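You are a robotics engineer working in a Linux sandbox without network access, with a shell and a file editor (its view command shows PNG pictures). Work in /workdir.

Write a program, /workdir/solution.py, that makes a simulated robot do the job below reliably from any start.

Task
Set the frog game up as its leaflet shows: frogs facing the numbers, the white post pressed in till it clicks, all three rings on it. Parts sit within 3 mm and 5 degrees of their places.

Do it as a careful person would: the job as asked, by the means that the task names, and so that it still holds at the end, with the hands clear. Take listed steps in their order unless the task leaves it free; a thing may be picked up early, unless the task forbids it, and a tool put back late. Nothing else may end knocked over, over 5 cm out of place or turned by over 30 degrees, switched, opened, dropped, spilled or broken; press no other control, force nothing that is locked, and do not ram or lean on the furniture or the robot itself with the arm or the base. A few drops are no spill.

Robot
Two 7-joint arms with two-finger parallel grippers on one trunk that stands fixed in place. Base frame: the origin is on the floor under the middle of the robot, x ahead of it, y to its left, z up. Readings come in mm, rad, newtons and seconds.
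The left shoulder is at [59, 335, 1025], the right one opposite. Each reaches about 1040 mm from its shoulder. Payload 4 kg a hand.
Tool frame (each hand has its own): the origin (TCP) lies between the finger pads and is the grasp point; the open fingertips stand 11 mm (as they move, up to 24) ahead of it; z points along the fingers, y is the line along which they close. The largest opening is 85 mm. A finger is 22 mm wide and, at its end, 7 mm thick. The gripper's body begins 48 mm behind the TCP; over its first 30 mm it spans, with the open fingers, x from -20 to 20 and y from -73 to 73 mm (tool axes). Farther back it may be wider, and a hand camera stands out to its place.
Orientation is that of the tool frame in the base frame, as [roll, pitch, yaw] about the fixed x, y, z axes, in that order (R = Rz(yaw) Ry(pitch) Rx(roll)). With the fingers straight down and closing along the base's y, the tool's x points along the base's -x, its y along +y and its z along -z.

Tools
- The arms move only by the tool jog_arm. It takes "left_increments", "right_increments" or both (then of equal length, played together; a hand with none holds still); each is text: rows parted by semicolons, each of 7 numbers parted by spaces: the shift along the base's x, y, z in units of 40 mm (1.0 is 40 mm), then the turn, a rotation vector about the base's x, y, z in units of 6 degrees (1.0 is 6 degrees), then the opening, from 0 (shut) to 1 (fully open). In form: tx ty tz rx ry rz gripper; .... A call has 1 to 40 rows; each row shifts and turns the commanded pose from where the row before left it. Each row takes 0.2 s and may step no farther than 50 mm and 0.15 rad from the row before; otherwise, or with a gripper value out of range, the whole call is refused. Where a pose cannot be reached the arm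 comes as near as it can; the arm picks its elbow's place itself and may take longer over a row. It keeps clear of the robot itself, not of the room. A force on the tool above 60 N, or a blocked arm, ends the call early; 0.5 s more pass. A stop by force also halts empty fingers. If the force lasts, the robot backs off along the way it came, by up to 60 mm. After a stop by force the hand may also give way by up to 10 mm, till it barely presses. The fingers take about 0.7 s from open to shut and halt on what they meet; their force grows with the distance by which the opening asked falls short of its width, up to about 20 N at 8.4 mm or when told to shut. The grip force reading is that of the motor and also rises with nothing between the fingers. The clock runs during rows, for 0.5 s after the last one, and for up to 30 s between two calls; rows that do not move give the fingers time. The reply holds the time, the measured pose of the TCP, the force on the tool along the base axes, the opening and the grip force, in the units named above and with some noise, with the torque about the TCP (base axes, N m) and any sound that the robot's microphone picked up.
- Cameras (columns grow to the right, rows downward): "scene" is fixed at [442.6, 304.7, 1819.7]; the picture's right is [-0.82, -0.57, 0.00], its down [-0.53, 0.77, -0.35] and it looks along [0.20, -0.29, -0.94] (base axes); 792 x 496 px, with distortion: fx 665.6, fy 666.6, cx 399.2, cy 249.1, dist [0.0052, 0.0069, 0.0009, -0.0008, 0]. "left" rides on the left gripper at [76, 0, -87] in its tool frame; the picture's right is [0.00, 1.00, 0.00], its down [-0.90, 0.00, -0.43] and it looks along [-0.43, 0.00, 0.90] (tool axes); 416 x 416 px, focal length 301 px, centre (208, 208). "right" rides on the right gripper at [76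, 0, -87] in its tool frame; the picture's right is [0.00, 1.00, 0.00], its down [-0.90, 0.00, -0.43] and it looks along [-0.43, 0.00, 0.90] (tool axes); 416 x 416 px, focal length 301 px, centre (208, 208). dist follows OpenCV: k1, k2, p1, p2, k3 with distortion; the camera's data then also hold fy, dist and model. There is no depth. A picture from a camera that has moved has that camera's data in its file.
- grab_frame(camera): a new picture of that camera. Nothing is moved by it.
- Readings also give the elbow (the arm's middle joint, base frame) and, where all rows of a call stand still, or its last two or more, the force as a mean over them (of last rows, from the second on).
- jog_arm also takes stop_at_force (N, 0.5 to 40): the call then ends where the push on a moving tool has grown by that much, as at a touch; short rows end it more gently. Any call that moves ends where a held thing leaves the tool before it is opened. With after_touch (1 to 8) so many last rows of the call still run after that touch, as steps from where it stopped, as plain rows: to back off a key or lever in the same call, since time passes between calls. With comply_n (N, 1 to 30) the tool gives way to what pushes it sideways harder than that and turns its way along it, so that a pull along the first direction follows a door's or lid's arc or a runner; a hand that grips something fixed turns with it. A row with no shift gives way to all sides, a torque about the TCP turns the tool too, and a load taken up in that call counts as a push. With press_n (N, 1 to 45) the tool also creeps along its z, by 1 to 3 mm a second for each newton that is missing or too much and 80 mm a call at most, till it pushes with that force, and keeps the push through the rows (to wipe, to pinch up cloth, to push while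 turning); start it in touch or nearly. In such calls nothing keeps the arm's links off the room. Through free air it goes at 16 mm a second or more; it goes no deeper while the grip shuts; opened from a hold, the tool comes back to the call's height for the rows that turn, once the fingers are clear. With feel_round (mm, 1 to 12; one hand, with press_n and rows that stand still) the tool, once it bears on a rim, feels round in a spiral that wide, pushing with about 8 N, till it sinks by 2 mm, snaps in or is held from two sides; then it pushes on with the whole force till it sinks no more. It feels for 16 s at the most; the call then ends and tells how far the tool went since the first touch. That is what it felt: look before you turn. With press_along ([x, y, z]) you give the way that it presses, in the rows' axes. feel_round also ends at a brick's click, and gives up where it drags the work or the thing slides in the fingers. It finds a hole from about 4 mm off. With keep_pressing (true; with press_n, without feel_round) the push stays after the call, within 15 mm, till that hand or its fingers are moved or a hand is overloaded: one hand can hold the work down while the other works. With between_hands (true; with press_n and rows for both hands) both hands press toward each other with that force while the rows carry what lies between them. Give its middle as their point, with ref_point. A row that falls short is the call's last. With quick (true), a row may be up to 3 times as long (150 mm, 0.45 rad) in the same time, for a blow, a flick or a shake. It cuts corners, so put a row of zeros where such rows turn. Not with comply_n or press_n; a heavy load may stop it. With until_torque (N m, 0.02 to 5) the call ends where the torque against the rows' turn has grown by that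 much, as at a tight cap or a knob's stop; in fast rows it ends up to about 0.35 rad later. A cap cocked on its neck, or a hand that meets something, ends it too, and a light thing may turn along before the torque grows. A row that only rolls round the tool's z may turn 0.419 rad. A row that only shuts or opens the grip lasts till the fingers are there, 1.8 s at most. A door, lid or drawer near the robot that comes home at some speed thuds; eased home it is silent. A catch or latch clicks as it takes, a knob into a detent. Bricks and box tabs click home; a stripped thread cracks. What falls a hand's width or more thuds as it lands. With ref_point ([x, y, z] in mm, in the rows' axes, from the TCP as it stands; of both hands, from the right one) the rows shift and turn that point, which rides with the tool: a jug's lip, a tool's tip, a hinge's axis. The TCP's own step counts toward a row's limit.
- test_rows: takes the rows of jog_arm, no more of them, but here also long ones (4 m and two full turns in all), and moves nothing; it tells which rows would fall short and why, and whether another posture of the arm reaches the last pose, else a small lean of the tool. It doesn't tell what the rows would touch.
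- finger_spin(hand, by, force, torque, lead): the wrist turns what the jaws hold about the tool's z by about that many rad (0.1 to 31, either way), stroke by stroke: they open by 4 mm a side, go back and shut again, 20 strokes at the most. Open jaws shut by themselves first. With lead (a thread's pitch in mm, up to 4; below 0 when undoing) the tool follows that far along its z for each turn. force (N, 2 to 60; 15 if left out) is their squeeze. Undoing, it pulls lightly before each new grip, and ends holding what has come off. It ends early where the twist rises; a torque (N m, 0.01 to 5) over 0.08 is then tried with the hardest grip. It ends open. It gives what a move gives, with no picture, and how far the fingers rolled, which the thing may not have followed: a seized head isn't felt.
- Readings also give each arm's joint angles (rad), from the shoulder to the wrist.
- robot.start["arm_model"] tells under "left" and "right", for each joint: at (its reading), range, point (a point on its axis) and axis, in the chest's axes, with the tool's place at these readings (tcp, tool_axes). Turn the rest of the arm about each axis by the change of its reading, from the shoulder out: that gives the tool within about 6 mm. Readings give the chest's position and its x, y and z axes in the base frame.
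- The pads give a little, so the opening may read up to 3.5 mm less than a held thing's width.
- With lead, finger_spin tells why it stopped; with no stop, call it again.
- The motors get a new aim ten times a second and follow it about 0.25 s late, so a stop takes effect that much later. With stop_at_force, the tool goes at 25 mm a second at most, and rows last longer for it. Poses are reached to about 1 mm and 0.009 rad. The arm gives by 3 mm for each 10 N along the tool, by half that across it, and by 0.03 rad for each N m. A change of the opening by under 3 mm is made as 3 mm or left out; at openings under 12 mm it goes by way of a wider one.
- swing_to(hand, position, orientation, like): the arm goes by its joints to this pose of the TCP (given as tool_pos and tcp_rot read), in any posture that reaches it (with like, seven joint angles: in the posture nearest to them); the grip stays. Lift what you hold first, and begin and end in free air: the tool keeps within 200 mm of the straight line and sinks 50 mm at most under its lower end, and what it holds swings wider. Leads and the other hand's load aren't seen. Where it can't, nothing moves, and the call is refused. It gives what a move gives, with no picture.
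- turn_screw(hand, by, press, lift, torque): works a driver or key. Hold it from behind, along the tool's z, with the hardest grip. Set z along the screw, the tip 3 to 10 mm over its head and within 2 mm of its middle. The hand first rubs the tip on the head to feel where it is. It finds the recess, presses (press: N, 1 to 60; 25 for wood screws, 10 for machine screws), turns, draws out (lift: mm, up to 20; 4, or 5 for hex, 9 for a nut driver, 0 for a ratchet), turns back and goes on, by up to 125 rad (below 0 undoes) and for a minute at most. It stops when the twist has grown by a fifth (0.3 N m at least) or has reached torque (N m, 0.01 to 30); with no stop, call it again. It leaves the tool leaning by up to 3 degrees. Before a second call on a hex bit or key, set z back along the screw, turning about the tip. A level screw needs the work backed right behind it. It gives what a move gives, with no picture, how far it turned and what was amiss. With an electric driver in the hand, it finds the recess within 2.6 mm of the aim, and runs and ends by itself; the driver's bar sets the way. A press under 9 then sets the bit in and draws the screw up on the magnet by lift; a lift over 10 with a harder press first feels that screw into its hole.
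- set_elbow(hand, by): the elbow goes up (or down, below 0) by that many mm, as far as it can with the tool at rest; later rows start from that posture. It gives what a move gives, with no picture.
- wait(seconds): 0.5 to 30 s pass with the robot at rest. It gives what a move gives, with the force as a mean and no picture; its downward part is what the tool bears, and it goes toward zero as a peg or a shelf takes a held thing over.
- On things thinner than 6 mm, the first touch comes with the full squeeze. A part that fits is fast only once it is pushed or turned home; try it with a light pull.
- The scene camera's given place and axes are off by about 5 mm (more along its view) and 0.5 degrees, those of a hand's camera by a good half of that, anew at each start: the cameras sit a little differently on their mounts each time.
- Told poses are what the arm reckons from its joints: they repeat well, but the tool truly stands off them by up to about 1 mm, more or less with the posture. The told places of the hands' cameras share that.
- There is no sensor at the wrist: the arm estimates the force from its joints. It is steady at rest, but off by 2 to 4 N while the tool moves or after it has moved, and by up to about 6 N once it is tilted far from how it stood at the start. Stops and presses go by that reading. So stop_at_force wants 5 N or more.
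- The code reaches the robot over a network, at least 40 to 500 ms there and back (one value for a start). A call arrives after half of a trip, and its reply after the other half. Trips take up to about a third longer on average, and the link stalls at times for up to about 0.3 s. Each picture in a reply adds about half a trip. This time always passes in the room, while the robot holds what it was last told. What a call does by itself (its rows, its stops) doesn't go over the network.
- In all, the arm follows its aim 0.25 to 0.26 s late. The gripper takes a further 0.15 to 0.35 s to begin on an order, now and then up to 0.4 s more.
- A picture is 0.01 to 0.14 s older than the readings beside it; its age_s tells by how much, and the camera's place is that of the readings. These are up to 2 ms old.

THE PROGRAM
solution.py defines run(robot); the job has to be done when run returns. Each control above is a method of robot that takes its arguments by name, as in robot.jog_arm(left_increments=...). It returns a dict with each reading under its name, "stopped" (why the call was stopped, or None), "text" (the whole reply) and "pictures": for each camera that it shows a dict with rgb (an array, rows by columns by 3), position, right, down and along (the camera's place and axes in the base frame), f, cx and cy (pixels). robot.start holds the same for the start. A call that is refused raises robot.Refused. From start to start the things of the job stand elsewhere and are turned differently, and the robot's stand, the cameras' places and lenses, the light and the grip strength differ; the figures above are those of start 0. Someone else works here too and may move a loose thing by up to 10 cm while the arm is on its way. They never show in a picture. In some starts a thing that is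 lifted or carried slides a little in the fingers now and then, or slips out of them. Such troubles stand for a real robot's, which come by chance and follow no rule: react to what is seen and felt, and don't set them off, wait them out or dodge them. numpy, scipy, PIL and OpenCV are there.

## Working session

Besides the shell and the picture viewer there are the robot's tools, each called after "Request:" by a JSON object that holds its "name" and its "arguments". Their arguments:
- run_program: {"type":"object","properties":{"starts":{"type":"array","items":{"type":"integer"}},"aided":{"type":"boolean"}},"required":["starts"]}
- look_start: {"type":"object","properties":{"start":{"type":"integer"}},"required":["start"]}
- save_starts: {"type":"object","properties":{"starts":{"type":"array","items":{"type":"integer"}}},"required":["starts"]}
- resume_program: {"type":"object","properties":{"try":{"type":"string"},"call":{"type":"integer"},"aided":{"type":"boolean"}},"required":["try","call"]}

Start 0 reads:
t: 0.0
left_tool_pos: [421.6, 182.7, 1065.4]
left_tcp_rot: [3.14, 0.0, 3.138]
left_ft_force: [0.0, 0.0, 0.0]
left_wrist_torque: [0.0, 0.0, 0.0]
left_gripper_width: 85.2
left_grasp_force: 0.2
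left_joint angles: [-0.164, 0.267, -0.717, 1.555, 0.178, 1.386, 2.576]
left_elbow: [165.1, 354.2, 1432.1]
right_tool_pos: [438.6, -137.0, 1079.9]
right_tcp_rot: [-3.141, 0.0, 3.141]
right_ft_force: [0.0, 0.0, 0.0]
right_wrist_torque: [0.0, 0.0, 0.0]
right_gripper_width: 85.2
right_grasp_force: 0.0
right_joint angles: [-0.01, 0.347, -0.693, 1.41, 0.22, 1.463, 2.464]
right_elbow: [199.0, -338.1, 1422.0]
chest position: [0.0, 0.0, 1024.6]
chest axes: [[1.0, -0.0004, 0.0], [0.0004, 1.0, 0.0], [0.0, 0.0, 1.0]]
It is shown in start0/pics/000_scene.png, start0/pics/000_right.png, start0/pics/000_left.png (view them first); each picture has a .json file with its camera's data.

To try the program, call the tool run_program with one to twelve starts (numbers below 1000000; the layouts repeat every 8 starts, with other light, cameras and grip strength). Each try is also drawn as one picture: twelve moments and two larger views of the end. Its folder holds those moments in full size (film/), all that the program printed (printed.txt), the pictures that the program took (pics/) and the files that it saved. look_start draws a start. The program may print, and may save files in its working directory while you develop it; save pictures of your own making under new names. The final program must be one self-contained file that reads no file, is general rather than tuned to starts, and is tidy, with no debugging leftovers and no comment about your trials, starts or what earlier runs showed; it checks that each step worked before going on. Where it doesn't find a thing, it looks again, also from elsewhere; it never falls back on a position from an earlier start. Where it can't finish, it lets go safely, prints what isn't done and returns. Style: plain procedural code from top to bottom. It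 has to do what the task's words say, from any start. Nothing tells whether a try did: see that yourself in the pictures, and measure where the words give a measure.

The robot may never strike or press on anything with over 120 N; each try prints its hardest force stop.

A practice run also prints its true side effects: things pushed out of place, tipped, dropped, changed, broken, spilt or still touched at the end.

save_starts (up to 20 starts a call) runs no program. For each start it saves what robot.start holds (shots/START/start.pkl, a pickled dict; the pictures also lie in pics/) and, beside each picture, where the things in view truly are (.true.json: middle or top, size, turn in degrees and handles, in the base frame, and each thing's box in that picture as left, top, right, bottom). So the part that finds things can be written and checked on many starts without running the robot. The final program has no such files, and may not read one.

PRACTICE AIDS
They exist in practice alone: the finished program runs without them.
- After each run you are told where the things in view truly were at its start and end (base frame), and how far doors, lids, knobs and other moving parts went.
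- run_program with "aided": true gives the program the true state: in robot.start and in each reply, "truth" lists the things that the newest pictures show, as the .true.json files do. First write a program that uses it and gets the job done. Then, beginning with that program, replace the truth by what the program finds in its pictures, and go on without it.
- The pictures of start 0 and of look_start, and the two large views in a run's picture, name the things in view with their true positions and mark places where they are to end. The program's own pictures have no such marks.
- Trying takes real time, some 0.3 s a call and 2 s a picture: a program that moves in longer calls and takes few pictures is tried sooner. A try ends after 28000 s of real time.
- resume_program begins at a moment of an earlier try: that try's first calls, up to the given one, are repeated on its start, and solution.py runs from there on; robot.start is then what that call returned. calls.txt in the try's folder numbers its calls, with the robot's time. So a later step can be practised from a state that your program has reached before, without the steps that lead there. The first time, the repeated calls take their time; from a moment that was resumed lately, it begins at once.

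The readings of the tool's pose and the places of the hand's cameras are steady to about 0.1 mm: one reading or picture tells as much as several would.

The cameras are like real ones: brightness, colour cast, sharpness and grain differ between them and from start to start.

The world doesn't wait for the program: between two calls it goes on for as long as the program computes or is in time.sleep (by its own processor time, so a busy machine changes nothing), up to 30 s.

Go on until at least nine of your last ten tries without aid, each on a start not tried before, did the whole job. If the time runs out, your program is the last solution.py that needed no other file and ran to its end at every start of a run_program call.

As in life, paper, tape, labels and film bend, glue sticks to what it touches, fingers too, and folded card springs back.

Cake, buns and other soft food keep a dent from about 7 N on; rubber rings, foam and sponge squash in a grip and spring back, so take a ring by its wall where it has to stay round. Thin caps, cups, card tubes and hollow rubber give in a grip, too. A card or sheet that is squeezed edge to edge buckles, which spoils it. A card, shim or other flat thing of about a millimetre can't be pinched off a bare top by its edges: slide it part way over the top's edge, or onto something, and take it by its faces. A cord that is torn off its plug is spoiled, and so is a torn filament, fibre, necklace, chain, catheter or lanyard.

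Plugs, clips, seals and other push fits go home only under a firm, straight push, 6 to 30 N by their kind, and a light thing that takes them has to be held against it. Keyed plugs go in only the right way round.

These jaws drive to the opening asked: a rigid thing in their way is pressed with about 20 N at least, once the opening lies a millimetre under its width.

```bash
cd /workdir; ls -laR . | head -50; cat start0/pics/*.json; nproc; free -g; python3 -c "import numpy, scipy, cv2, PIL; print(numpy.__version__, scipy.__version__, cv2.__version__, PIL.__version__)"; python3 --version
```

```text
.:
total 16
drwxr-xr-x  4 agent agent 4096 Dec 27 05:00 .
drwxr-xr-x 22 root  root  4096 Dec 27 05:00 ..
drwxr-xr-x  2 agent agent 4096 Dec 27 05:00 pics
drwxr-xr-x  3 agent agent 4096 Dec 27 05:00 start0

./pics:
total 8
drwxr-xr-x 2 agent agent 4096 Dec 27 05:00 .
drwxr-xr-x 4 agent agent 4096 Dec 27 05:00 ..

./start0:
total 12
drwxr-xr-x 3 agent agent 4096 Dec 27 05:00 .
drwxr-xr-x 4 agent agent 4096 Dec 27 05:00 ..
drwxr-xr-x 2 agent agent 4096 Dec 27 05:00 pics

./start0/pics:
total 1024
drwxr-xr-x 2 agent agent   4096 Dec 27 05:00 .
drwxr-xr-x 3 agent agent   4096 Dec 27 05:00 ..
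-rw-r--r-- 1 agent agent    194 Jan  1  1970 000_left.json
-rw-r--r-- 1 agent agent 223176 Jan  1  1970 000_left.png
-rw-r--r-- 1 agent agent    194 Jan  1  1970 000_right.json
-rw-r--r-- 1 agent agent 225376 Jan  1  1970 000_right.png
-rw-r--r-- 1 agent agent    275 Jan  1  1970 000_scene.json
-rw-r--r-- 1 agent agent 570177 Jan  1  1970 000_scene.png
{"position": [345.3, 182.7, 1152.4], "right": [0.0015, 1.0, 0.0003], "down": [0.9026, -0.0016, 0.4304], "along": [0.4304, -0.0003, -0.9026], "f": 301.1, "cx": 208.0, "cy": 208.0, "age_s": 0.031}{"position": [362.4, -138.1, 1166.6], "right": [-0.0012, 1.0, 0.0004], "down": [0.9026, 0.0009, 0.4305], "along": [0.4305, 0.0008, -0.9026], "f": 301.1, "cx": 208.0, "cy": 208.0, "age_s": 0.046}{"position": [442.6, 304.7, 1819.7], "right": [-0.8231, -0.5679, 0.0], "down": [-0.5323, 0.7715, -0.3485], "along": [0.1979, -0.2869, -0.9373], "f": 665.6, "cx": 399.2, "cy": 249.1, "fy": 666.6, "dist": [0.0052, 0.0069, 0.0009, -0.0008, 0], "model": "radial", "age_s": 0.098}2
               total        used        free      shared  buff/cache   available
Mem:               3           0           3           0           0           3
Swap:              0           0           0
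2.3.5 1.16.1 4.12.0 12.3.0
Python 3.13.15
```

View /workdir/start0/pics/000_scene.png

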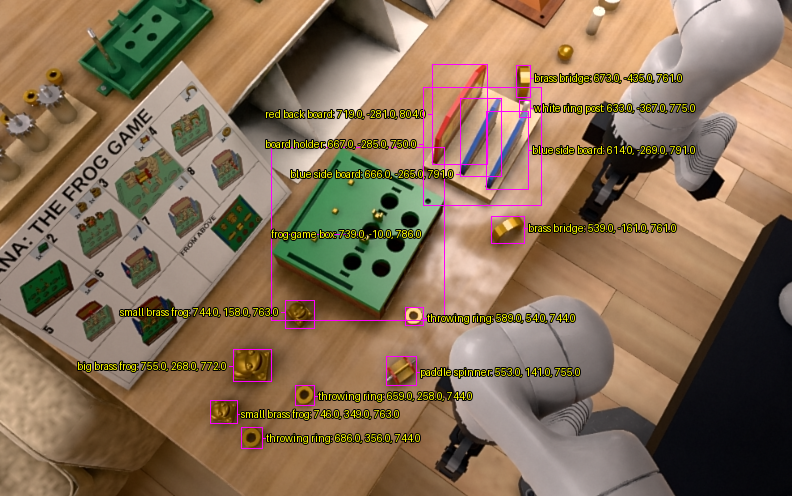

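View /workdir/start0/pics/000_right.png

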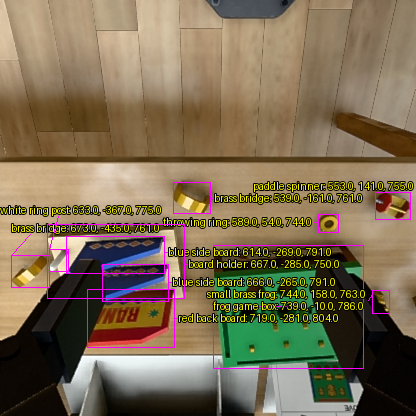

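View /workdir/start0/pics/000_left.png

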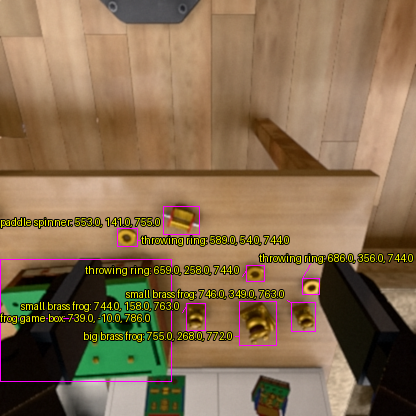

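Request:
{"name": "save_starts", "arguments": {"starts": [0,1,2,3,4,5,6,7,8,9,10,11,12,13,14,15]}}

```text
shots/0: start.pkl, pics/000_scene.true.json, pics/000_right.true.json, pics/000_left.true.json
shots/1: start.pkl, pics/000_scene.true.json, pics/000_right.true.json, pics/000_left.true.json
shots/2: start.pkl, pics/000_scene.true.json, pics/000_right.true.json, pics/000_left.true.json
shots/3: start.pkl, pics/000_scene.true.json, pics/000_right.true.json, pics/000_left.true.json
shots/4: start.pkl, pics/000_scene.true.json, pics/000_right.true.json, pics/000_left.true.json
shots/5: start.pkl, pics/000_scene.true.json, pics/000_right.true.json, pics/000_left.true.json
shots/6: start.pkl, pics/000_scene.true.json, pics/000_right.true.json, pics/000_left.true.json
shots/7: start.pkl, pics/000_scene.true.json, pics/000_right.true.json, pics/000_left.true.json
shots/8: start.pkl, pics/000_scene.true.json, pics/000_right.true.json, pics/000_left.true.json
shots/9: start.pkl, pics/000_scene.true.json, pics/000_right.true.json, pics/000_left.true.json
shots/10: start.pkl, pics/000_scene.true.json, pics/000_right.true.json, pics/000_left.true.json
shots/11: start.pkl, pics/000_scene.true.json, pics/000_right.true.json, pics/000_left.true.json
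shots/12: start.pkl, pics/000_scene.true.json, pics/000_right.true.json, pics/000_left.true.json
shots/13: start.pkl, pics/000_scene.true.json, pics/000_right.true.json, pics/000_left.true.json
shots/14: start.pkl, pics/000_scene.true.json, pics/000_right.true.json, pics/000_left.true.json
shots/15: start.pkl, pics/000_scene.true.json, pics/000_right.true.json, pics/000_left.true.json
```

Request:
{"name": "look_start", "arguments": {"start": 1}}

```text
t: 0.0
left_tool_pos: [475.5, 263.9, 1045.8]
left_tcp_rot: [-3.142, 0.002, -3.142]
left_ft_force: [0.0, 0.0, 0.0]
left_wrist_torque: [0.0, 0.0, 0.0]
left_gripper_width: 85.1
left_grasp_force: 0.0
left_joint angles: [-0.384, 0.372, -0.773, 1.513, 0.262, 1.363, 2.731]
left_elbow: [194.8, 392.0, 1418.1]
right_tool_pos: [438.8, -138.3, 1098.7]
right_tcp_rot: [-3.14, 0.003, 3.14]
right_ft_force: [0.0, 0.0, 0.0]
right_wrist_torque: [0.0, 0.0, 0.0]
right_gripper_width: 85.1
right_grasp_force: 0.0
right_joint angles: [0.084, 0.312, -0.548, 1.361, 0.164, 1.51, 2.519]
right_elbow: [187.0, -326.0, 1425.9]
chest position: [-0.0, 0.0, 1024.9]
chest axes: [[1.0, 0.0, 0.0], [0.0, 1.0, 0.0], [0.0, 0.0, 1.0]]
pictures: runs/002_start1/pics/000_scene.png, runs/002_start1/pics/000_right.png, runs/002_start1/pics/000_left.png
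```

```bash
cd /workdir; ls -R shots/0; cat shots/0/pics/000_scene.true.json; echo; python3 -c "
import pickle
s=pickle.load(open('shots/0/start.pkl','rb'))
for k,v in s.items():
    if k=='pictures':
        for c,p in v.items(): print(c,{a:(b if a!='rgb' else b.shape) for a,b in p.items()})
    else: print(k,repr(v))
"
```

```text
shots/0:
pics
start.pkl

shots/0/pics:
000_left.json
000_left.png
000_left.true.json
000_right.json
000_right.png
000_right.true.json
000_scene.json
000_scene.png
000_scene.true.json
{"time_s": 0.0, "things": [{"name": "frog game box", "centre": [739.0, -10.0, 786.0], "size": [220.0, 202.0, 92.0], "yaw": -85.0, "tilt": 0, "foot_top_z": [740.0, 832.0], "box": [271, 147, 444, 320]}, {"name": "red back board", "centre": [719.0, -281.0, 804.0], "size": [170.0, 8.0, 118.0], "yaw": -86.0, "tilt": 0, "foot_top_z": [745.0, 863.0], "box": [432, 64, 487, 164]}, {"name": "blue side board", "centre": [666.0, -265.0, 791.0], "size": [120.0, 8.0, 92.0], "yaw": -86.0, "tilt": 0, "foot_top_z": [745.0, 837.0], "box": [460, 98, 501, 176]}, {"name": "brass bridge", "centre": [539.0, -161.0, 761.0], "size": [53.0, 16.0, 42.0], "yaw": -116.0, "tilt": 0, "foot_top_z": [740.0, 783.0], "box": [491, 216, 524, 243]}, {"name": "blue side board", "centre": [614.0, -269.0, 791.0], "size": [120.0, 8.0, 92.0], "yaw": -86.0, "tilt": 0, "foot_top_z": [745.0, 837.0], "box": [486, 111, 528, 189]}, {"name": "brass bridge", "centre": [673.0, -435.0, 761.0], "size": [53.0, 16.0, 42.0], "yaw": -55.0, "tilt": 0, "foot_top_z": [740.0, 783.0], "box": [516, 65, 530, 97]}, {"name": "big brass frog", "centre": [755.0, 268.0, 772.0], "size": [47.0, 57.0, 64.0], "yaw": -59.0, "tilt": 0, "foot_top_z": [740.0, 804.0], "box": [233, 349, 271, 381]}, {"name": "small brass frog", "centre": [746.0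, 349.0, 763.0], "size": [31.0, 37.0, 46.0], "yaw": -65.0, "tilt": 0, "foot_top_z": [740.0, 786.0], "box": [210, 400, 237, 423]}, {"name": "small brass frog", "centre": [744.0, 158.0, 763.0], "size": [31.0, 37.0, 46.0], "yaw": -100.0, "tilt": 0, "foot_top_z": [740.0, 786.0], "box": [285, 300, 314, 328]}, {"name": "paddle spinner", "centre": [553.0, 141.0, 755.0], "size": [56.0, 30.0, 30.0], "yaw": -110.0, "tilt": 0, "foot_top_z": [740.0, 770.0], "box": [386, 356, 416, 385]}, {"name": "throwing ring", "centre": [686.0, 356.0, 744.0], "size": [29.0, 28.0, 9.0], "yaw": -78.0, "tilt": 0, "foot_top_z": [740.0, 749.0], "box": [241, 427, 262, 448]}, {"name": "throwing ring", "centre": [659.0, 258.0, 744.0], "size": [29.0, 28.0, 9.0], "yaw": -94.0, "tilt": 0, "foot_top_z": [740.0, 749.0], "box": [295, 385, 314, 405]}, {"name": "throwing ring", "centre": [589.0, 54.0, 744.0], "size": [29.0, 28.0, 9.0], "yaw": -71.0, "tilt": 0, "foot_top_z": [740.0, 749.0], "box": [405, 307, 423, 325]}, {"name": "white ring post", "centre": [633.0, -367.0, 775.0], "size": [10.0, 10.0, 57.0], "yaw": -86.0, "tilt": 0, "foot_top_z": [747.0, 804.0], "box": [519, 100, 530, 117]}, {"name": "board holder", "centre": [667.0, -285.0, 750.0], "size": [200.0, 136.0, 20.0], "yaw": -86.0, "tilt": 0, "foot_top_z": [740.0, 760.0], "box": [423, 87, 541, 205]}]}
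stopped None
text 't: 0.0\nleft_tool_pos: [421.6, 182.7, 1065.4]\nleft_tcp_rot: [3.14, 0.0, 3.138]\nleft_ft_force: [0.0, 0.0, 0.0]\nleft_wrist_torque: [0.0, 0.0, 0.0]\nleft_gripper_width: 85.2\nleft_grasp_force: 0.2\nleft_joint angles: [-0.164, 0.267, -0.717, 1.555, 0.178, 1.386, 2.576]\nleft_elbow: [165.1, 354.2, 1432.1]\nright_tool_pos: [438.6, -137.0, 1079.9]\nright_tcp_rot: [-3.141, 0.0, 3.141]\nright_ft_force: [0.0, 0.0, 0.0]\nright_wrist_torque: [0.0, 0.0, 0.0]\nright_gripper_width: 85.2\nright_grasp_force: 0.0\nright_joint angles: [-0.01, 0.347, -0.693, 1.41, 0.22, 1.463, 2.464]\nright_elbow: [199.0, -338.1, 1422.0]\nchest position: [0.0, 0.0, 1024.6]\nchest axes: [[1.0, -0.0004, 0.0], [0.0004, 1.0, 0.0], [0.0, 0.0, 1.0]]'
t 0.0
left_tool_pos [421.6, 182.7, 1065.4]
left_tcp_rot [3.14, 0.0, 3.138]
left_ft_force [0.0, 0.0, 0.0]
left_wrist_torque [0.0, 0.0, 0.0]
left_gripper_width 85.2
left_grasp_force 0.2
left_joint angles [-0.164, 0.267, -0.717, 1.555, 0.178, 1.386, 2.576]
left_elbow [165.1, 354.2, 1432.1]
right_tool_pos [438.6, -137.0, 1079.9]
right_tcp_rot [-3.141, 0.0, 3.141]
right_ft_force [0.0, 0.0, 0.0]
right_wrist_torque [0.0, 0.0, 0.0]
right_gripper_width 85.2
right_grasp_force 0.0
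right_joint angles [-0.01, 0.347, -0.693, 1.41, 0.22, 1.463, 2.464]
right_elbow [199.0, -338.1, 1422.0]
chest position [0.0, 0.0, 1024.6]
chest axes [[1.0, -0.0004, 0.0], [0.0004, 1.0, 0.0], [0.0, 0.0, 1.0]]
scene {'position': array([ 442.6,  304.7, 1819.7]), 'right': array([-0.8231, -0.5679,  0.    ]), 'down': array([-0.5323,  0.7715, -0.3485]), 'along': array([ 0.1979, -0.2869, -0.9373]), 'f': 665.6, 'cx': 399.2, 'cy': 249.1, 'fy': 666.6, 'dist': array([ 0.0052,  0.0069,  0.0009, -0.0008,  0.    ]), 'model': 'radial', 'age_s': 0.098, 'rgb': (496, 792, 3)}
right {'position': array([ 362.4, -138.1, 1166.6]), 'right': array([-1.2e-03,  1.0e+00,  4.0e-04]), 'down': array([9.026e-01, 9.000e-04, 4.305e-01]), 'along': array([ 4.305e-01,  8.000e-04, -9.026e-01]), 'f': 301.1, 'cx': 208.0, 'cy': 208.0, 'age_s': 0.046, 'rgb': (416, 416, 3)}
left {'position': array([ 345.3,  182.7, 1152.4]), 'right': array([1.5e-03, 1.0e+00, 3.0e-04]), 'down': array([ 0.9026, -0.0016,  0.4304]), 'along': array([ 4.304e-01, -3.000e-04, -9.026e-01]), 'f': 301.1, 'cx': 208.0, 'cy': 208.0, 'age_s': 0.031, 'rgb': (416, 416, 3)}
arm_model {'left': {'at': [-0.16476, 0.26721, -0.71733, 1.55526, 0.17837, 1.38614, 2.57593], 'range': [[-3.05433, 3.05433], [-2.19911, 2.19911], [-3.05433, 3.05433], [0.03491, 2.53073], [-3.05433, 3.05433], [-2.04204, 2.04204], [-3.05433, 3.05433]], 'point': [[60.0, 330.0, -128.4], [59.1, 335.3, 0.0], [112.9, 350.7, 202.9], [164.5, 354.4, 406.9], [334.0, 238.8, 369.7], [421.7, 182.7, 350.2], [421.6, 182.7, 182.8]], 'axis': [[0.0, 0.0, -1.0], [-0.164, 0.9865, 0.0], [0.2605, 0.0433, 0.9645], [0.5019, 0.8473, -0.1736], [0.8287, -0.5286, -0.1839], [0.5379, 0.843, 0.0008], [0.0001, 0.0009, -1.0]], 'slides': [False, False, False, False, False, False, False], 'tcp': [421.7, 182.8, 40.7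], 'tool_axes': [[-1.0, 0.0023, -0.0001], [0.0023, 1.0, 0.0009], [0.0001, 0.0009, -1.0]]}, 'right': {'at': [-0.01012, 0.34697, -0.69307, 1.4104, 0.21974, 1.46189, 2.4644], 'range': [[-3.05433, 3.05433], [-2.19911, 2.19911], [-3.05433, 3.05433], [0.03491, 2.53073], [-3.05433, 3.05433], [-2.04204, 2.04204], [-3.05433, 3.05433]], 'point': [[60.0, -330.0, -128.4], [59.9, -335.4, 0.0], [131.4, -342.5, 197.8], [199.2, -338.3, 397.1], [356.9, -203.5, 375.9], [438.9, -137.3, 364.5], [438.8, -137.1, 197.0]], 'axis': [[0.0, 0.0, 1.0], [0.0101, 0.9999, 0.0], [-0.3401, 0.0034, -0.9404], [-0.5931, 0.7753, 0.2173], [-0.7747, -0.623, 0.1081], [-0.6266, 0.7793, 0.0006], [-0.0001, -0.0008, 1.0]], 'slides': [False, False, False, False, False, False, False], 'tcp': [438.8, -137.0, 55.0], 'tool_axes': [[-1.0, 0.0, -0.0001], [0.0, 1.0, 0.0008], [0.0001, 0.0008, -1.0]]}}
```

View /workdir/runs/002_start1/pics/000_scene.png

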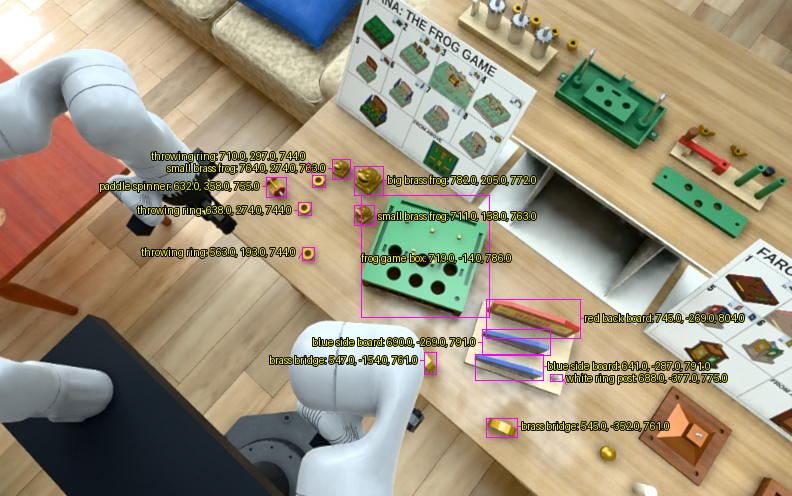

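```bash
cd /workdir; python3 -c "
import json,glob
for s in range(16):
    d={}
    print('--- start',s, json.load(open(f'shots/{s}/pics/000_scene.json'))['position'])
    if s>=9: continue
    for t in json.load(open(f'shots/{s}/pics/000_scene.true.json'))['things']:
        print('  ',t['name'],t['centre'],t['size'],t['yaw'],t['tilt'], [k for k in t if k not in ('name','centre','size','yaw','tilt','foot_top_z','box')])
"
mkdir -p v; python3 -c "
from PIL import Image
W=Image.new('RGB',(792*2,496*4))
for s in range(8):
    W.paste(Image.open(f'shots/{s}/pics/000_scene.png'),((s%2)*792,(s//2)*496))
W.save('v/all.png')
"
```

```text
--- start 0 [442.6, 304.7, 1819.7]
   frog game box [739.0, -10.0, 786.0] [220.0, 202.0, 92.0] -85.0 0 []
   red back board [719.0, -281.0, 804.0] [170.0, 8.0, 118.0] -86.0 0 []
   blue side board [666.0, -265.0, 791.0] [120.0, 8.0, 92.0] -86.0 0 []
   brass bridge [539.0, -161.0, 761.0] [53.0, 16.0, 42.0] -116.0 0 []
   blue side board [614.0, -269.0, 791.0] [120.0, 8.0, 92.0] -86.0 0 []
   brass bridge [673.0, -435.0, 761.0] [53.0, 16.0, 42.0] -55.0 0 []
   big brass frog [755.0, 268.0, 772.0] [47.0, 57.0, 64.0] -59.0 0 []
   small brass frog [746.0, 349.0, 763.0] [31.0, 37.0, 46.0] -65.0 0 []
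   small brass frog [744.0, 158.0, 763.0] [31.0, 37.0, 46.0] -100.0 0 []
   paddle spinner [553.0, 141.0, 755.0] [56.0, 30.0, 30.0] -110.0 0 []
   throwing ring [686.0, 356.0, 744.0] [29.0, 28.0, 9.0] -78.0 0 []
   throwing ring [659.0, 258.0, 744.0] [29.0, 28.0, 9.0] -94.0 0 []
   throwing ring [589.0, 54.0, 744.0] [29.0, 28.0, 9.0] -71.0 0 []
   white ring post [633.0, -367.0, 775.0] [10.0, 10.0, 57.0] -86.0 0 []
   board holder [667.0, -285.0, 750.0] [200.0, 136.0, 20.0] -86.0 0 []
--- start 1 [428.1, -190.7, 1825.0]
   frog game box [719.0, -14.0, 786.0] [220.0, 202.0, 92.0] -69.0 0 []
   red back board [745.0, -269.0, 804.0] [170.0, 8.0, 118.0] -69.0 0 []
   blue side board [690.0, -269.0, 791.0] [120.0, 8.0, 92.0] -69.0 0 []
   brass bridge [547.0, -154.0, 761.0] [53.0, 16.0, 42.0] -99.0 0 []
   blue side board [641.0, -287.0, 791.0] [120.0, 8.0, 92.0] -69.0 0 []
   brass bridge [545.0, -352.0, 761.0] [53.0, 16.0, 42.0] -74.0 0 []
   big brass frog [782.0, 205.0, 772.0] [47.0, 57.0, 64.0] -90.0 0 []
   small brass frog [764.0, 274.0, 763.0] [31.0, 37.0, 46.0] -80.0 0 []
   small brass frog [711.0, 158.0, 763.0] [31.0, 37.0, 46.0] -99.0 0 []
   paddle spinner [632.0, 358.0, 755.0] [56.0, 30.0, 30.0] -100.0 0 []
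   throwing ring [710.0, 297.0, 744.0] [29.0, 28.0, 9.0] -72.0 0 []
   throwing ring [638.0, 274.0, 744.0] [29.0, 28.0, 9.0] -128.0 0 []
   throwing ring [563.0, 193.0, 744.0] [29.0, 28.0, 9.0] -76.0 0 []
   white ring post [688.0, -377.0, 775.0] [10.0, 10.0, 57.0] -69.0 0 []
--- start 2 [160.3, -281.7, 2141.1]
   frog game box [739.0, -4.0, 786.0] [220.0, 202.0, 92.0] -83.0 0 []
   red back board [763.0, -293.0, 804.0] [170.0, 8.0, 118.0] -90.0 0 []
   blue side board [711.0, -274.0, 791.0] [120.0, 8.0, 92.0] -90.0 0 []
   brass bridge [537.0, -134.0, 761.0] [53.0, 16.0, 42.0] -73.0 0 []
   blue side board [659.0, -274.0, 791.0] [120.0, 8.0, 92.0] -90.0 0 []
   brass bridge [584.0, -387.0, 761.0] [53.0, 16.0, 42.0] -75.0 0 []
   big brass frog [727.0, 239.0, 772.0] [47.0, 57.0, 64.0] -91.0 0 []
   small brass frog [766.0, 322.0, 763.0] [31.0, 37.0, 46.0] -95.0 0 []
   small brass frog [830.0, 187.0, 763.0] [31.0, 37.0, 46.0] -65.0 0 []
   paddle spinner [528.0, 221.0, 755.0] [56.0, 30.0, 30.0] -91.0 0 []
   throwing ring [592.0, 315.0, 744.0] [29.0, 28.0, 9.0] -88.0 0 []
   throwing ring [636.0, 267.0, 744.0] [29.0, 28.0, 9.0] -82.0 0 []
   throwing ring [603.0, 175.0, 744.0] [29.0, 28.0, 9.0] -62.0 0 []
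   white ring post [671.0, -374.0, 775.0] [10.0, 10.0, 57.0] -90.0 0 []
--- start 3 [273.6, -382.9, 2113.7]
   frog game box [740.0, -11.0, 786.0] [220.0, 202.0, 92.0] -95.0 0 []
   red back board [722.0, -279.0, 804.0] [170.0, 8.0, 118.0] -80.0 0 []
   blue side board [667.0, -268.0, 791.0] [120.0, 8.0, 92.0] -80.0 0 []
   brass bridge [539.0, -203.0, 761.0] [53.0, 16.0, 42.0] -115.0 0 []
   blue side board [616.0, -277.0, 791.0] [120.0, 8.0, 92.0] -80.0 0 []
   brass bridge [542.0, -357.0, 761.0] [53.0, 16.0, 42.0] -96.0 0 []
   big brass frog [720.0, 248.0, 772.0] [47.0, 57.0, 64.0] -52.0 0 []
   small brass frog [783.0, 371.0, 763.0] [31.0, 37.0, 46.0] -76.0 0 []
   small brass frog [703.0, 155.0, 763.0] [31.0, 37.0, 46.0] -112.0 0 []
   paddle spinner [550.0, 237.0, 755.0] [56.0, 30.0, 30.0] -79.0 0 []
   throwing ring [678.0, 358.0, 744.0] [29.0, 28.0, 9.0] -97.0 0 []
   throwing ring [547.0, 172.0, 744.0] [29.0, 28.0, 9.0] -84.0 0 []
   throwing ring [581.0, 88.0, 744.0] [29.0, 28.0, 9.0] -52.0 0 []
   white ring post [645.0, -374.0, 775.0] [10.0, 10.0, 57.0] -80.0 0 []
   board holder [671.0, -288.0, 750.0] [200.0, 136.0, 20.0] -80.0 0 []
--- start 4 [470.2, 79.8, 1834.9]
   frog game box [737.0, -10.0, 786.0] [220.0, 202.0, 92.0] -89.0 0 []
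   red back board [746.0, -278.0, 804.0] [170.0, 8.0, 118.0] -105.0 0 []
   blue side board [702.0, -245.0, 791.0] [120.0, 8.0, 92.0] -105.0 0 []
   brass bridge [559.0, -220.0, 761.0] [53.0, 16.0, 42.0] -71.0 0 []
   blue side board [651.0, -231.0, 791.0] [120.0, 8.0, 92.0] -105.0 0 []
   brass bridge [537.0, -330.0, 761.0] [53.0, 16.0, 42.0] -111.0 0 []
   big brass frog [720.0, 247.0, 772.0] [47.0, 57.0, 64.0] -103.0 0 []
   small brass frog [777.0, 374.0, 763.0] [31.0, 37.0, 46.0] -102.0 0 []
   small brass frog [710.0, 172.0, 763.0] [31.0, 37.0, 46.0] -94.0 0 []
   paddle spinner [602.0, 208.0, 755.0] [56.0, 30.0, 30.0] -82.0 0 []
   throwing ring [621.0, 345.0, 744.0] [29.0, 28.0, 9.0] -107.0 0 []
   throwing ring [617.0, 271.0, 744.0] [29.0, 28.0, 9.0] -103.0 0 []
   throwing ring [525.0, 80.0, 744.0] [29.0, 28.0, 9.0] -96.0 0 []
   white ring post [636.0, -330.0, 775.0] [10.0, 10.0, 57.0] -105.0 0 []
   board holder [696.0, -264.0, 750.0] [200.0, 136.0, 20.0] -105.0 0 []
--- start 5 [312.4, -873.1, 1470.2]
   frog game box [745.0, -21.0, 786.0] [220.0, 202.0, 92.0] -73.0 0 []
   red back board [764.0, -278.0, 804.0] [170.0, 8.0, 118.0] -67.0 0 []
   blue side board [708.0, -280.0, 791.0] [120.0, 8.0, 92.0] -67.0 0 []
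   brass bridge [569.0, -227.0, 761.0] [53.0, 16.0, 42.0] -93.0 0 []
   blue side board [660.0, -300.0, 791.0] [120.0, 8.0, 92.0] -67.0 0 []
   brass bridge [526.0, -309.0, 761.0] [53.0, 16.0, 42.0] -103.0 0 []
   big brass frog [747.0, 261.0, 772.0] [47.0, 57.0, 64.0] -70.0 0 []
   small brass frog [727.0, 367.0, 763.0] [31.0, 37.0, 46.0] -78.0 0 []
   small brass frog [738.0, 163.0, 763.0] [31.0, 37.0, 46.0] -61.0 0 []
   paddle spinner [662.0, 223.0, 755.0] [56.0, 30.0, 30.0] -80.0 0 []
   throwing ring [671.0, 386.0, 744.0] [29.0, 28.0, 9.0] -74.0 0 []
   throwing ring [646.0, 292.0, 744.0] [29.0, 28.0, 9.0] -109.0 0 []
   throwing ring [549.0, 170.0, 744.0] [29.0, 28.0, 9.0] -69.0 0 []
   white ring post [711.0, -387.0, 775.0] [10.0, 10.0, 57.0] -67.0 0 []
   short lantern candle [625.0, -620.0, 771.0] [22.0, 22.0, 62.0] -90.0 0 []
   brass roof knob [640.0, -540.0, 752.0] [28.0, 28.0, 24.0] -90.0 0 []
--- start 6 [414.5, -65.8, 1916.0]
   frog game box [739.0, -33.0, 786.0] [220.0, 202.0, 92.0] -70.0 0 []
   red back board [791.0, -358.0, 804.0] [170.0, 8.0, 118.0] -123.0 0 []
   blue side board [758.0, -314.0, 791.0] [120.0, 8.0, 92.0] -123.0 0 []
   brass bridge [551.0, -183.0, 761.0] [53.0, 16.0, 42.0] -114.0 0 []
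   blue side board [714.0, -286.0, 791.0] [120.0, 8.0, 92.0] -123.0 0 []
   brass bridge [600.0, -260.0, 761.0] [53.0, 16.0, 42.0] -123.0 0 []
   big brass frog [741.0, 253.0, 772.0] [47.0, 57.0, 64.0] -104.0 0 []
   small brass frog [696.0, 344.0, 763.0] [31.0, 37.0, 46.0] -72.0 0 []
   small brass frog [758.0, 148.0, 763.0] [31.0, 37.0, 46.0] -87.0 0 []
   paddle spinner [615.0, 208.0, 755.0] [56.0, 30.0, 30.0] -98.0 0 []
   throwing ring [608.0, 309.0, 744.0] [29.0, 28.0, 9.0] -69.0 0 []
   throwing ring [707.0, 157.0, 744.0] [29.0, 28.0, 9.0] -77.0 0 []
   throwing ring [565.0, 91.0, 744.0] [29.0, 28.0, 9.0] -114.0 0 []
   white ring post [670.0, -376.0, 775.0] [10.0, 10.0, 57.0] -123.0 0 []
   short lantern candle [625.0, -620.0, 771.0] [22.0, 22.0, 62.0] -90.0 0 []
--- start 7 [449.5, 197.3, 1818.3]
   frog game box [768.0, -8.0, 786.0] [220.0, 202.0, 92.0] -91.0 0 []
   red back board [768.0, -321.0, 804.0] [170.0, 8.0, 118.0] -80.0 0 []
   blue side board [713.0, -310.0, 791.0] [120.0, 8.0, 92.0] -80.0 0 []
   brass bridge [573.0, -211.0, 761.0] [53.0, 16.0, 42.0] -121.0 0 []
   blue side board [662.0, -319.0, 791.0] [120.0, 8.0, 92.0] -80.0 0 []
   brass bridge [547.0, -382.0, 761.0] [53.0, 16.0, 42.0] -67.0 0 []
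   big brass frog [779.0, 273.0, 772.0] [47.0, 57.0, 64.0] -78.0 0 []
   small brass frog [716.0, 391.0, 763.0] [31.0, 37.0, 46.0] -85.0 0 []
   small brass frog [613.0, 47.0, 763.0] [31.0, 37.0, 46.0] -62.0 0 []
   paddle spinner [636.0, 202.0, 755.0] [56.0, 30.0, 30.0] -70.0 0 []
   throwing ring [652.0, 382.0, 744.0] [29.0, 28.0, 9.0] -76.0 0 []
   throwing ring [697.0, 245.0, 744.0] [29.0, 28.0, 9.0] -55.0 0 []
   throwing ring [555.0, 191.0, 744.0] [29.0, 28.0, 9.0] -66.0 0 []
   white ring post [691.0, -416.0, 775.0] [10.0, 10.0, 57.0] -80.0 0 []
--- start 8 [388.1, -78.6, 1875.2]
   frog game box [739.0, -10.0, 786.0] [220.0, 202.0, 92.0] -85.0 0 []
   red back board [719.0, -281.0, 804.0] [170.0, 8.0, 118.0] -86.0 0 []
   blue side board [666.0, -265.0, 791.0] [120.0, 8.0, 92.0] -86.0 0 []
   brass bridge [539.0, -161.0, 761.0] [53.0, 16.0, 42.0] -116.0 0 []
   blue side board [614.0, -269.0, 791.0] [120.0, 8.0, 92.0] -86.0 0 []
   brass bridge [673.0, -435.0, 761.0] [53.0, 16.0, 42.0] -55.0 0 []
   big brass frog [755.0, 268.0, 772.0] [47.0, 57.0, 64.0] -59.0 0 []
   small brass frog [746.0, 349.0, 763.0] [31.0, 37.0, 46.0] -65.0 0 []
   small brass frog [744.0, 158.0, 763.0] [31.0, 37.0, 46.0] -100.0 0 []
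   paddle spinner [553.0, 141.0, 755.0] [56.0, 30.0, 30.0] -110.0 0 []
   throwing ring [686.0, 356.0, 744.0] [29.0, 28.0, 9.0] -78.0 0 []
   throwing ring [659.0, 258.0, 744.0] [29.0, 28.0, 9.0] -94.0 0 []
   throwing ring [589.0, 54.0, 744.0] [29.0, 28.0, 9.0] -71.0 0 []
   white ring post [633.0, -367.0, 775.0] [10.0, 10.0, 57.0] -86.0 0 []
   board holder [667.0, -285.0, 750.0] [200.0, 136.0, 20.0] -86.0 0 []
--- start 9 [442.1, -70.7, 1845.2]
--- start 10 [380.8, -62.8, 1863.6]
--- start 11 [434.0, -70.1, 1849.1]
--- start 12 [433.1, -14.1, 1829.8]
--- start 13 [467.2, 243.3, 1813.8]
--- start 14 [435.0, 184.1, 1847.5]
--- start 15 [285.3, -135.3, 2156.9]
```

View /workdir/v/all.png

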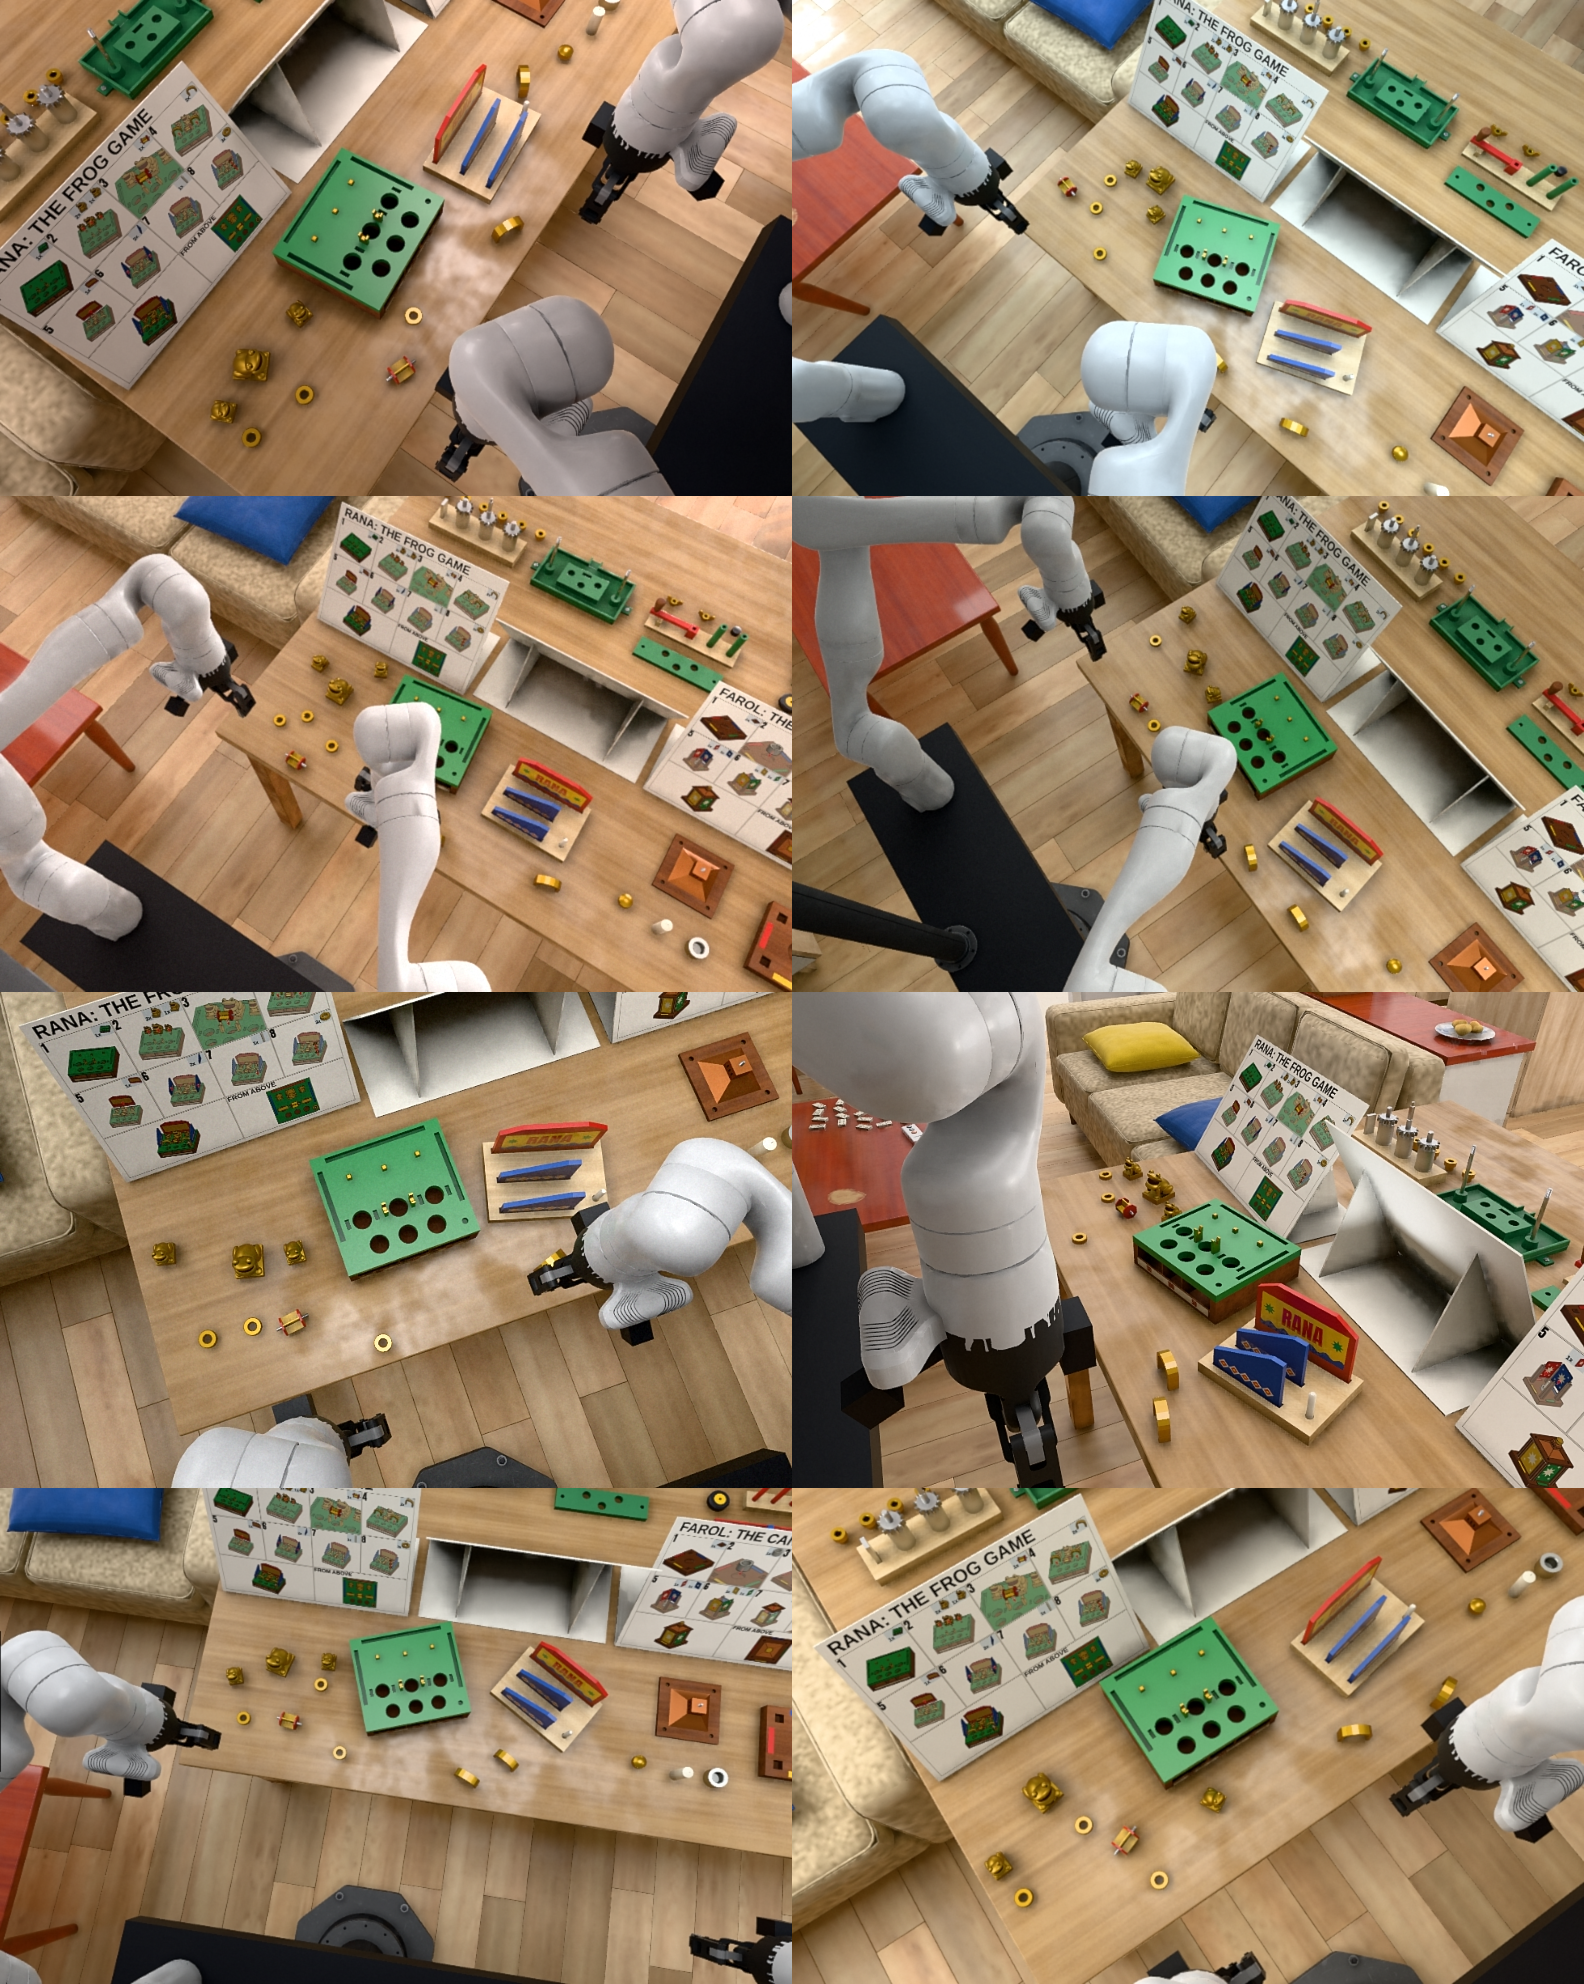

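```bash
cd /workdir; mkdir -p dev; cat > dev/base.py <<'EOF'
import time, pickle
import numpy as np
import cv2
from scipy.spatial.transform import Rotation as Rot

CAM_T = np.array([76., 0, -87.])
def Rz(d): return Rot.from_euler('z', d, degrees=True).as_matrix()
def Ry(d): return Rot.from_euler('y', d, degrees=True).as_matrix()
def Rx(d): return Rot.from_euler('x', d, degrees=True).as_matrix()
DOWN = np.diag([-1., 1, -1])
S = {}
def pose(h):
    r = S['last']
    return np.array(r[h+'_tool_pos']), Rot.from_euler('xyz', r[h+'_tcp_rot']).as_matrix()
def rows_to(h, p, R, g, step=40, hold=0):
    p0, R0 = pose(h)
    d = np.array(p)-p0
    rv = Rot.from_matrix(R@R0.T).as_rotvec()
    n = int(max(1, np.ceil(np.linalg.norm(d)/step), np.ceil(np.linalg.norm(rv)/0.13)))
    row = ' '.join('%.5f' % v for v in [*(d/n/40), *(np.degrees(rv)/n/6), g])
    return [row]*n + ['0 0 0 0 0 0 %.4f' % g]*hold
def move(h, p, R, g=1, step=40, hold=1, **kw):
    rows = rows_to(h, p, R, g, step, hold)
    t=time.time()
    r = S['robot'].jog_arm(**{h+'_increments': '; '.join(rows)}, **kw)
    S['last'] = r
    q, Q = pose(h)
    print(h, 'to', np.round(p,1), 'err', np.round(q-p,1), np.round(np.degrees(Rot.from_matrix(Q@R.T).as_rotvec()),2), r['stopped'], list(r.get('pictures',{})), 't',r['t'], 'F', r[h+'_ft_force'],'real %.1f'%(time.time()-t))
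    return r
def cam_pose(target, dist, az, el):
    """tool pose so that the camera looks at target from dist; az = heading of the view, el = angle off straight down"""
    R = Rz(az) @ Ry(-(el-25.5)) @ DOWN
    along = R @ np.array([-0.4305, 0, 0.9026])
    c = np.array(target) - along*dist
    return c - R@CAM_T, R
EOF
cat > dev/e1.py <<'EOF'
def run(robot):
    S['robot']=robot; S['last']=robot.start
    r=move('left',*cam_pose([950,220,870],380,0,60))
    print(r['text'])
    print({k:v for k,v in r.items() if k not in('pictures','text')})
    r=robot.grab_frame(camera='left'); print(r['text']); print(r.keys())
    r=move('right',*cam_pose([739,-10,800],300,5,10))
EOF
cat dev/base.py dev/e1.py > solution.py
```

```text
(no output)
```

Request:
{"name": "run_program", "arguments": {"starts": [0]}}

```text
start 0: the program ran to its end; ended at 5 s after 3 calls; force stops 0; side effects: none; picture: runs/003_start0/film.png
truly, at the start (base frame, mm): frog game box middle [739.0, -10.0, 786.0], turned -85.0 degrees; red back board middle [719.0, -281.0, 804.0], turned -86.0 degrees; blue side board middle [666.0, -265.0, 791.0], turned -86.0 degrees; brass bridge middle [539.0, -161.0, 761.0], turned -116.0 degrees; blue side board middle [614.0, -269.0, 791.0], turned -86.0 degrees; brass bridge middle [673.0, -435.0, 761.0], turned -55.0 degrees; big brass frog middle [755.0, 268.0, 772.0], turned -59.0 degrees; small brass frog middle [746.0, 349.0, 763.0], turned -65.0 degrees; small brass frog middle [744.0, 158.0, 763.0], turned -100.0 degrees; paddle spinner middle [553.0, 141.0, 755.0], turned -110.0 degrees; throwing ring middle [686.0, 356.0, 744.0], turned -78.0 degrees; throwing ring middle [659.0, 258.0, 744.0], turned -94.0 degrees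; throwing ring middle [589.0, 54.0, 744.0], turned -71.0 degrees; white ring post middle [633.0, -367.0, 775.0], turned -86.0 degrees; board holder middle [667.0, -285.0, 750.0], turned -86.0 degrees
truly, at the end (base frame, mm): frog game box middle [739.0, -10.0, 786.0], turned -85.0 degrees; red back board middle [719.0, -281.0, 804.0], turned -86.0 degrees; blue side board middle [666.0, -265.0, 791.0], turned -86.0 degrees; brass bridge middle [539.0, -161.0, 761.0], turned -116.0 degrees; blue side board middle [614.0, -269.0, 791.0], turned -86.0 degrees; brass bridge middle [673.0, -435.0, 761.0], turned -55.0 degrees; big brass frog middle [755.0, 268.0, 772.0], turned -59.0 degrees; small brass frog middle [746.0, 349.0, 763.0], turned -65.0 degrees; small brass frog middle [744.0, 158.0, 763.0], turned -100.0 degrees; paddle spinner middle [553.0, 141.0, 755.0], turned -110.0 degrees; throwing ring middle [686.0, 356.0, 744.0], turned -78.0 degrees; throwing ring middle [659.0, 258.0, 744.0], turned -94.0 degrees; throwing ring middle [589.0, 54.0, 744.0], turned -71.0 degrees; white ring post middle [633.0, -367.0, 775.0], turned -86.0 degrees; frog game leaflet middle [989.0, 200.0, 873.0], turned -90.0 degrees; board holder middle [667.0, -285.0, 750.0], turned -86.0 degrees
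left to [ 732.8  220.  1031.4] err [ 0.7  0.1 -0.2] [ 0.03  0.29 -0.07] None [] t 2.4 F [1.0, -0.2, -1.1] real 0.8
t: 2.4
left_tool_pos: [733.5, 220.1, 1031.2]
left_tcp_rot: [3.141, 0.597, 3.14]
left_ft_force: [1.0, -0.2, -1.1]
left_wrist_torque: [-0.04, -0.04, -0.05]
left_gripper_width: 85.2
left_grasp_force: 0.1
left_joint angles: [-0.084, 0.588, -0.515, 1.349, 0.646, 0.759, 2.506]
left_elbow: [290.1, 355.2, 1376.0]
right_tool_pos: [438.7, -137.0, 1079.9]
right_tcp_rot: [-3.141, 0.0, 3.141]
right_ft_force: [0.3, -0.6, -0.1]
right_wrist_torque: [0.07, 0.07, -0.06]
right_gripper_width: 85.2
right_grasp_force: 0.1
right_joint angles: [-0.01, 0.347, -0.693, 1.41, 0.22, 1.461, 2.464]
right_elbow: [199.0, -338.1, 1422.0]
left joints allow a turn about the tool's z of: [0.698, -6.283]
chest position: [0.0, 0.0, 1024.6]
chest axes: [[1.0, 0.0, 0.0], [0.0, 1.0, 0.0], [0.0, 0.0, 1.0]]
{'stopped': None, 't': 2.4, 'left_tool_pos': [733.5, 220.1, 1031.2], 'left_tcp_rot': [3.141, 0.597, 3.14], 'left_ft_force': [1.0, -0.2, -1.1], 'left_wrist_torque': [-0.04, -0.04, -0.05], 'left_gripper_width': 85.2, 'left_grasp_force': 0.1, 'left_joint angles': [-0.084, 0.588, -0.515, 1.349, 0.646, 0.759, 2.506], 'left_elbow': [290.1, 355.2, 1376.0], 'right_tool_pos': [438.7, -137.0, 1079.9], 'right_tcp_rot': [-3.141, 0.0, 3.141], 'right_ft_force': [0.3, -0.6, -0.1], 'right_wrist_torque': [0.07, 0.07, -0.06], 'right_gripper_width': 85.2, 'right_grasp_force': 0.1, 'right_joint angles': [-0.01, 0.347, -0.693, 1.41, 0.22, 1.461, 2.464], 'right_elbow': [199.0, -338.1, 1422.0], "left joints allow a turn about the tool's z of": [0.698, -6.283], 'chest position': [0.0, 0.0, 1024.6], 'chest axes': [[1.0, 0.0, 0.0], [0.0, 1.0, 0.0], [0.0, 0.0, 1.0]]}
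taken
dict_keys(['stopped', 'text', 'taken', 'pictures'])
right to [736.9 -10.2 991.3] err [-120.6  -50.5   35.6] [ 0.5  -6.6  -1.99] None [] t 5.1 F [0.1, -0.5, 0.4] real 0.8
```

```bash
cd /workdir; ls -R runs/003_start0; cat runs/003_start0/calls.txt; cat runs/003_start0/pics/*left*.json | head -c 3000
```

```text
runs/003_start0:
calls.txt
film
film.png
pics
printed.txt
solution.py

runs/003_start0/film:
00_0s.png
01_0s.png
02_0s.png
03_5s.png
04_5s.png
05_5s.png
06_5s.png
07_5s.png
08_5s.png
09_5s.png
10_5s.png
11_5s.png

runs/003_start0/pics:
000_left.json
000_left.png
000_right.json
000_right.png
000_scene.json
000_scene.png
002_left.json
002_left.png
1 2.4 s jog_arm
2 2.6 s grab_frame
3 5.1 s jog_arm
{"position": [345.3, 182.7, 1152.4], "right": [0.0015, 1.0, 0.0003], "down": [0.9026, -0.0016, 0.4304], "along": [0.4304, -0.0003, -0.9026], "f": 301.1, "cx": 208.0, "cy": 208.0, "age_s": 0.031}{"position": [621.2, 220.3, 1060.5], "right": [0.0008, 1.0, -0.0005], "down": [0.5034, 0.0, 0.864], "along": [0.864, -0.0009, -0.5034], "f": 301.1, "cx": 208.0, "cy": 208.0, "age_s": 0.049}
```

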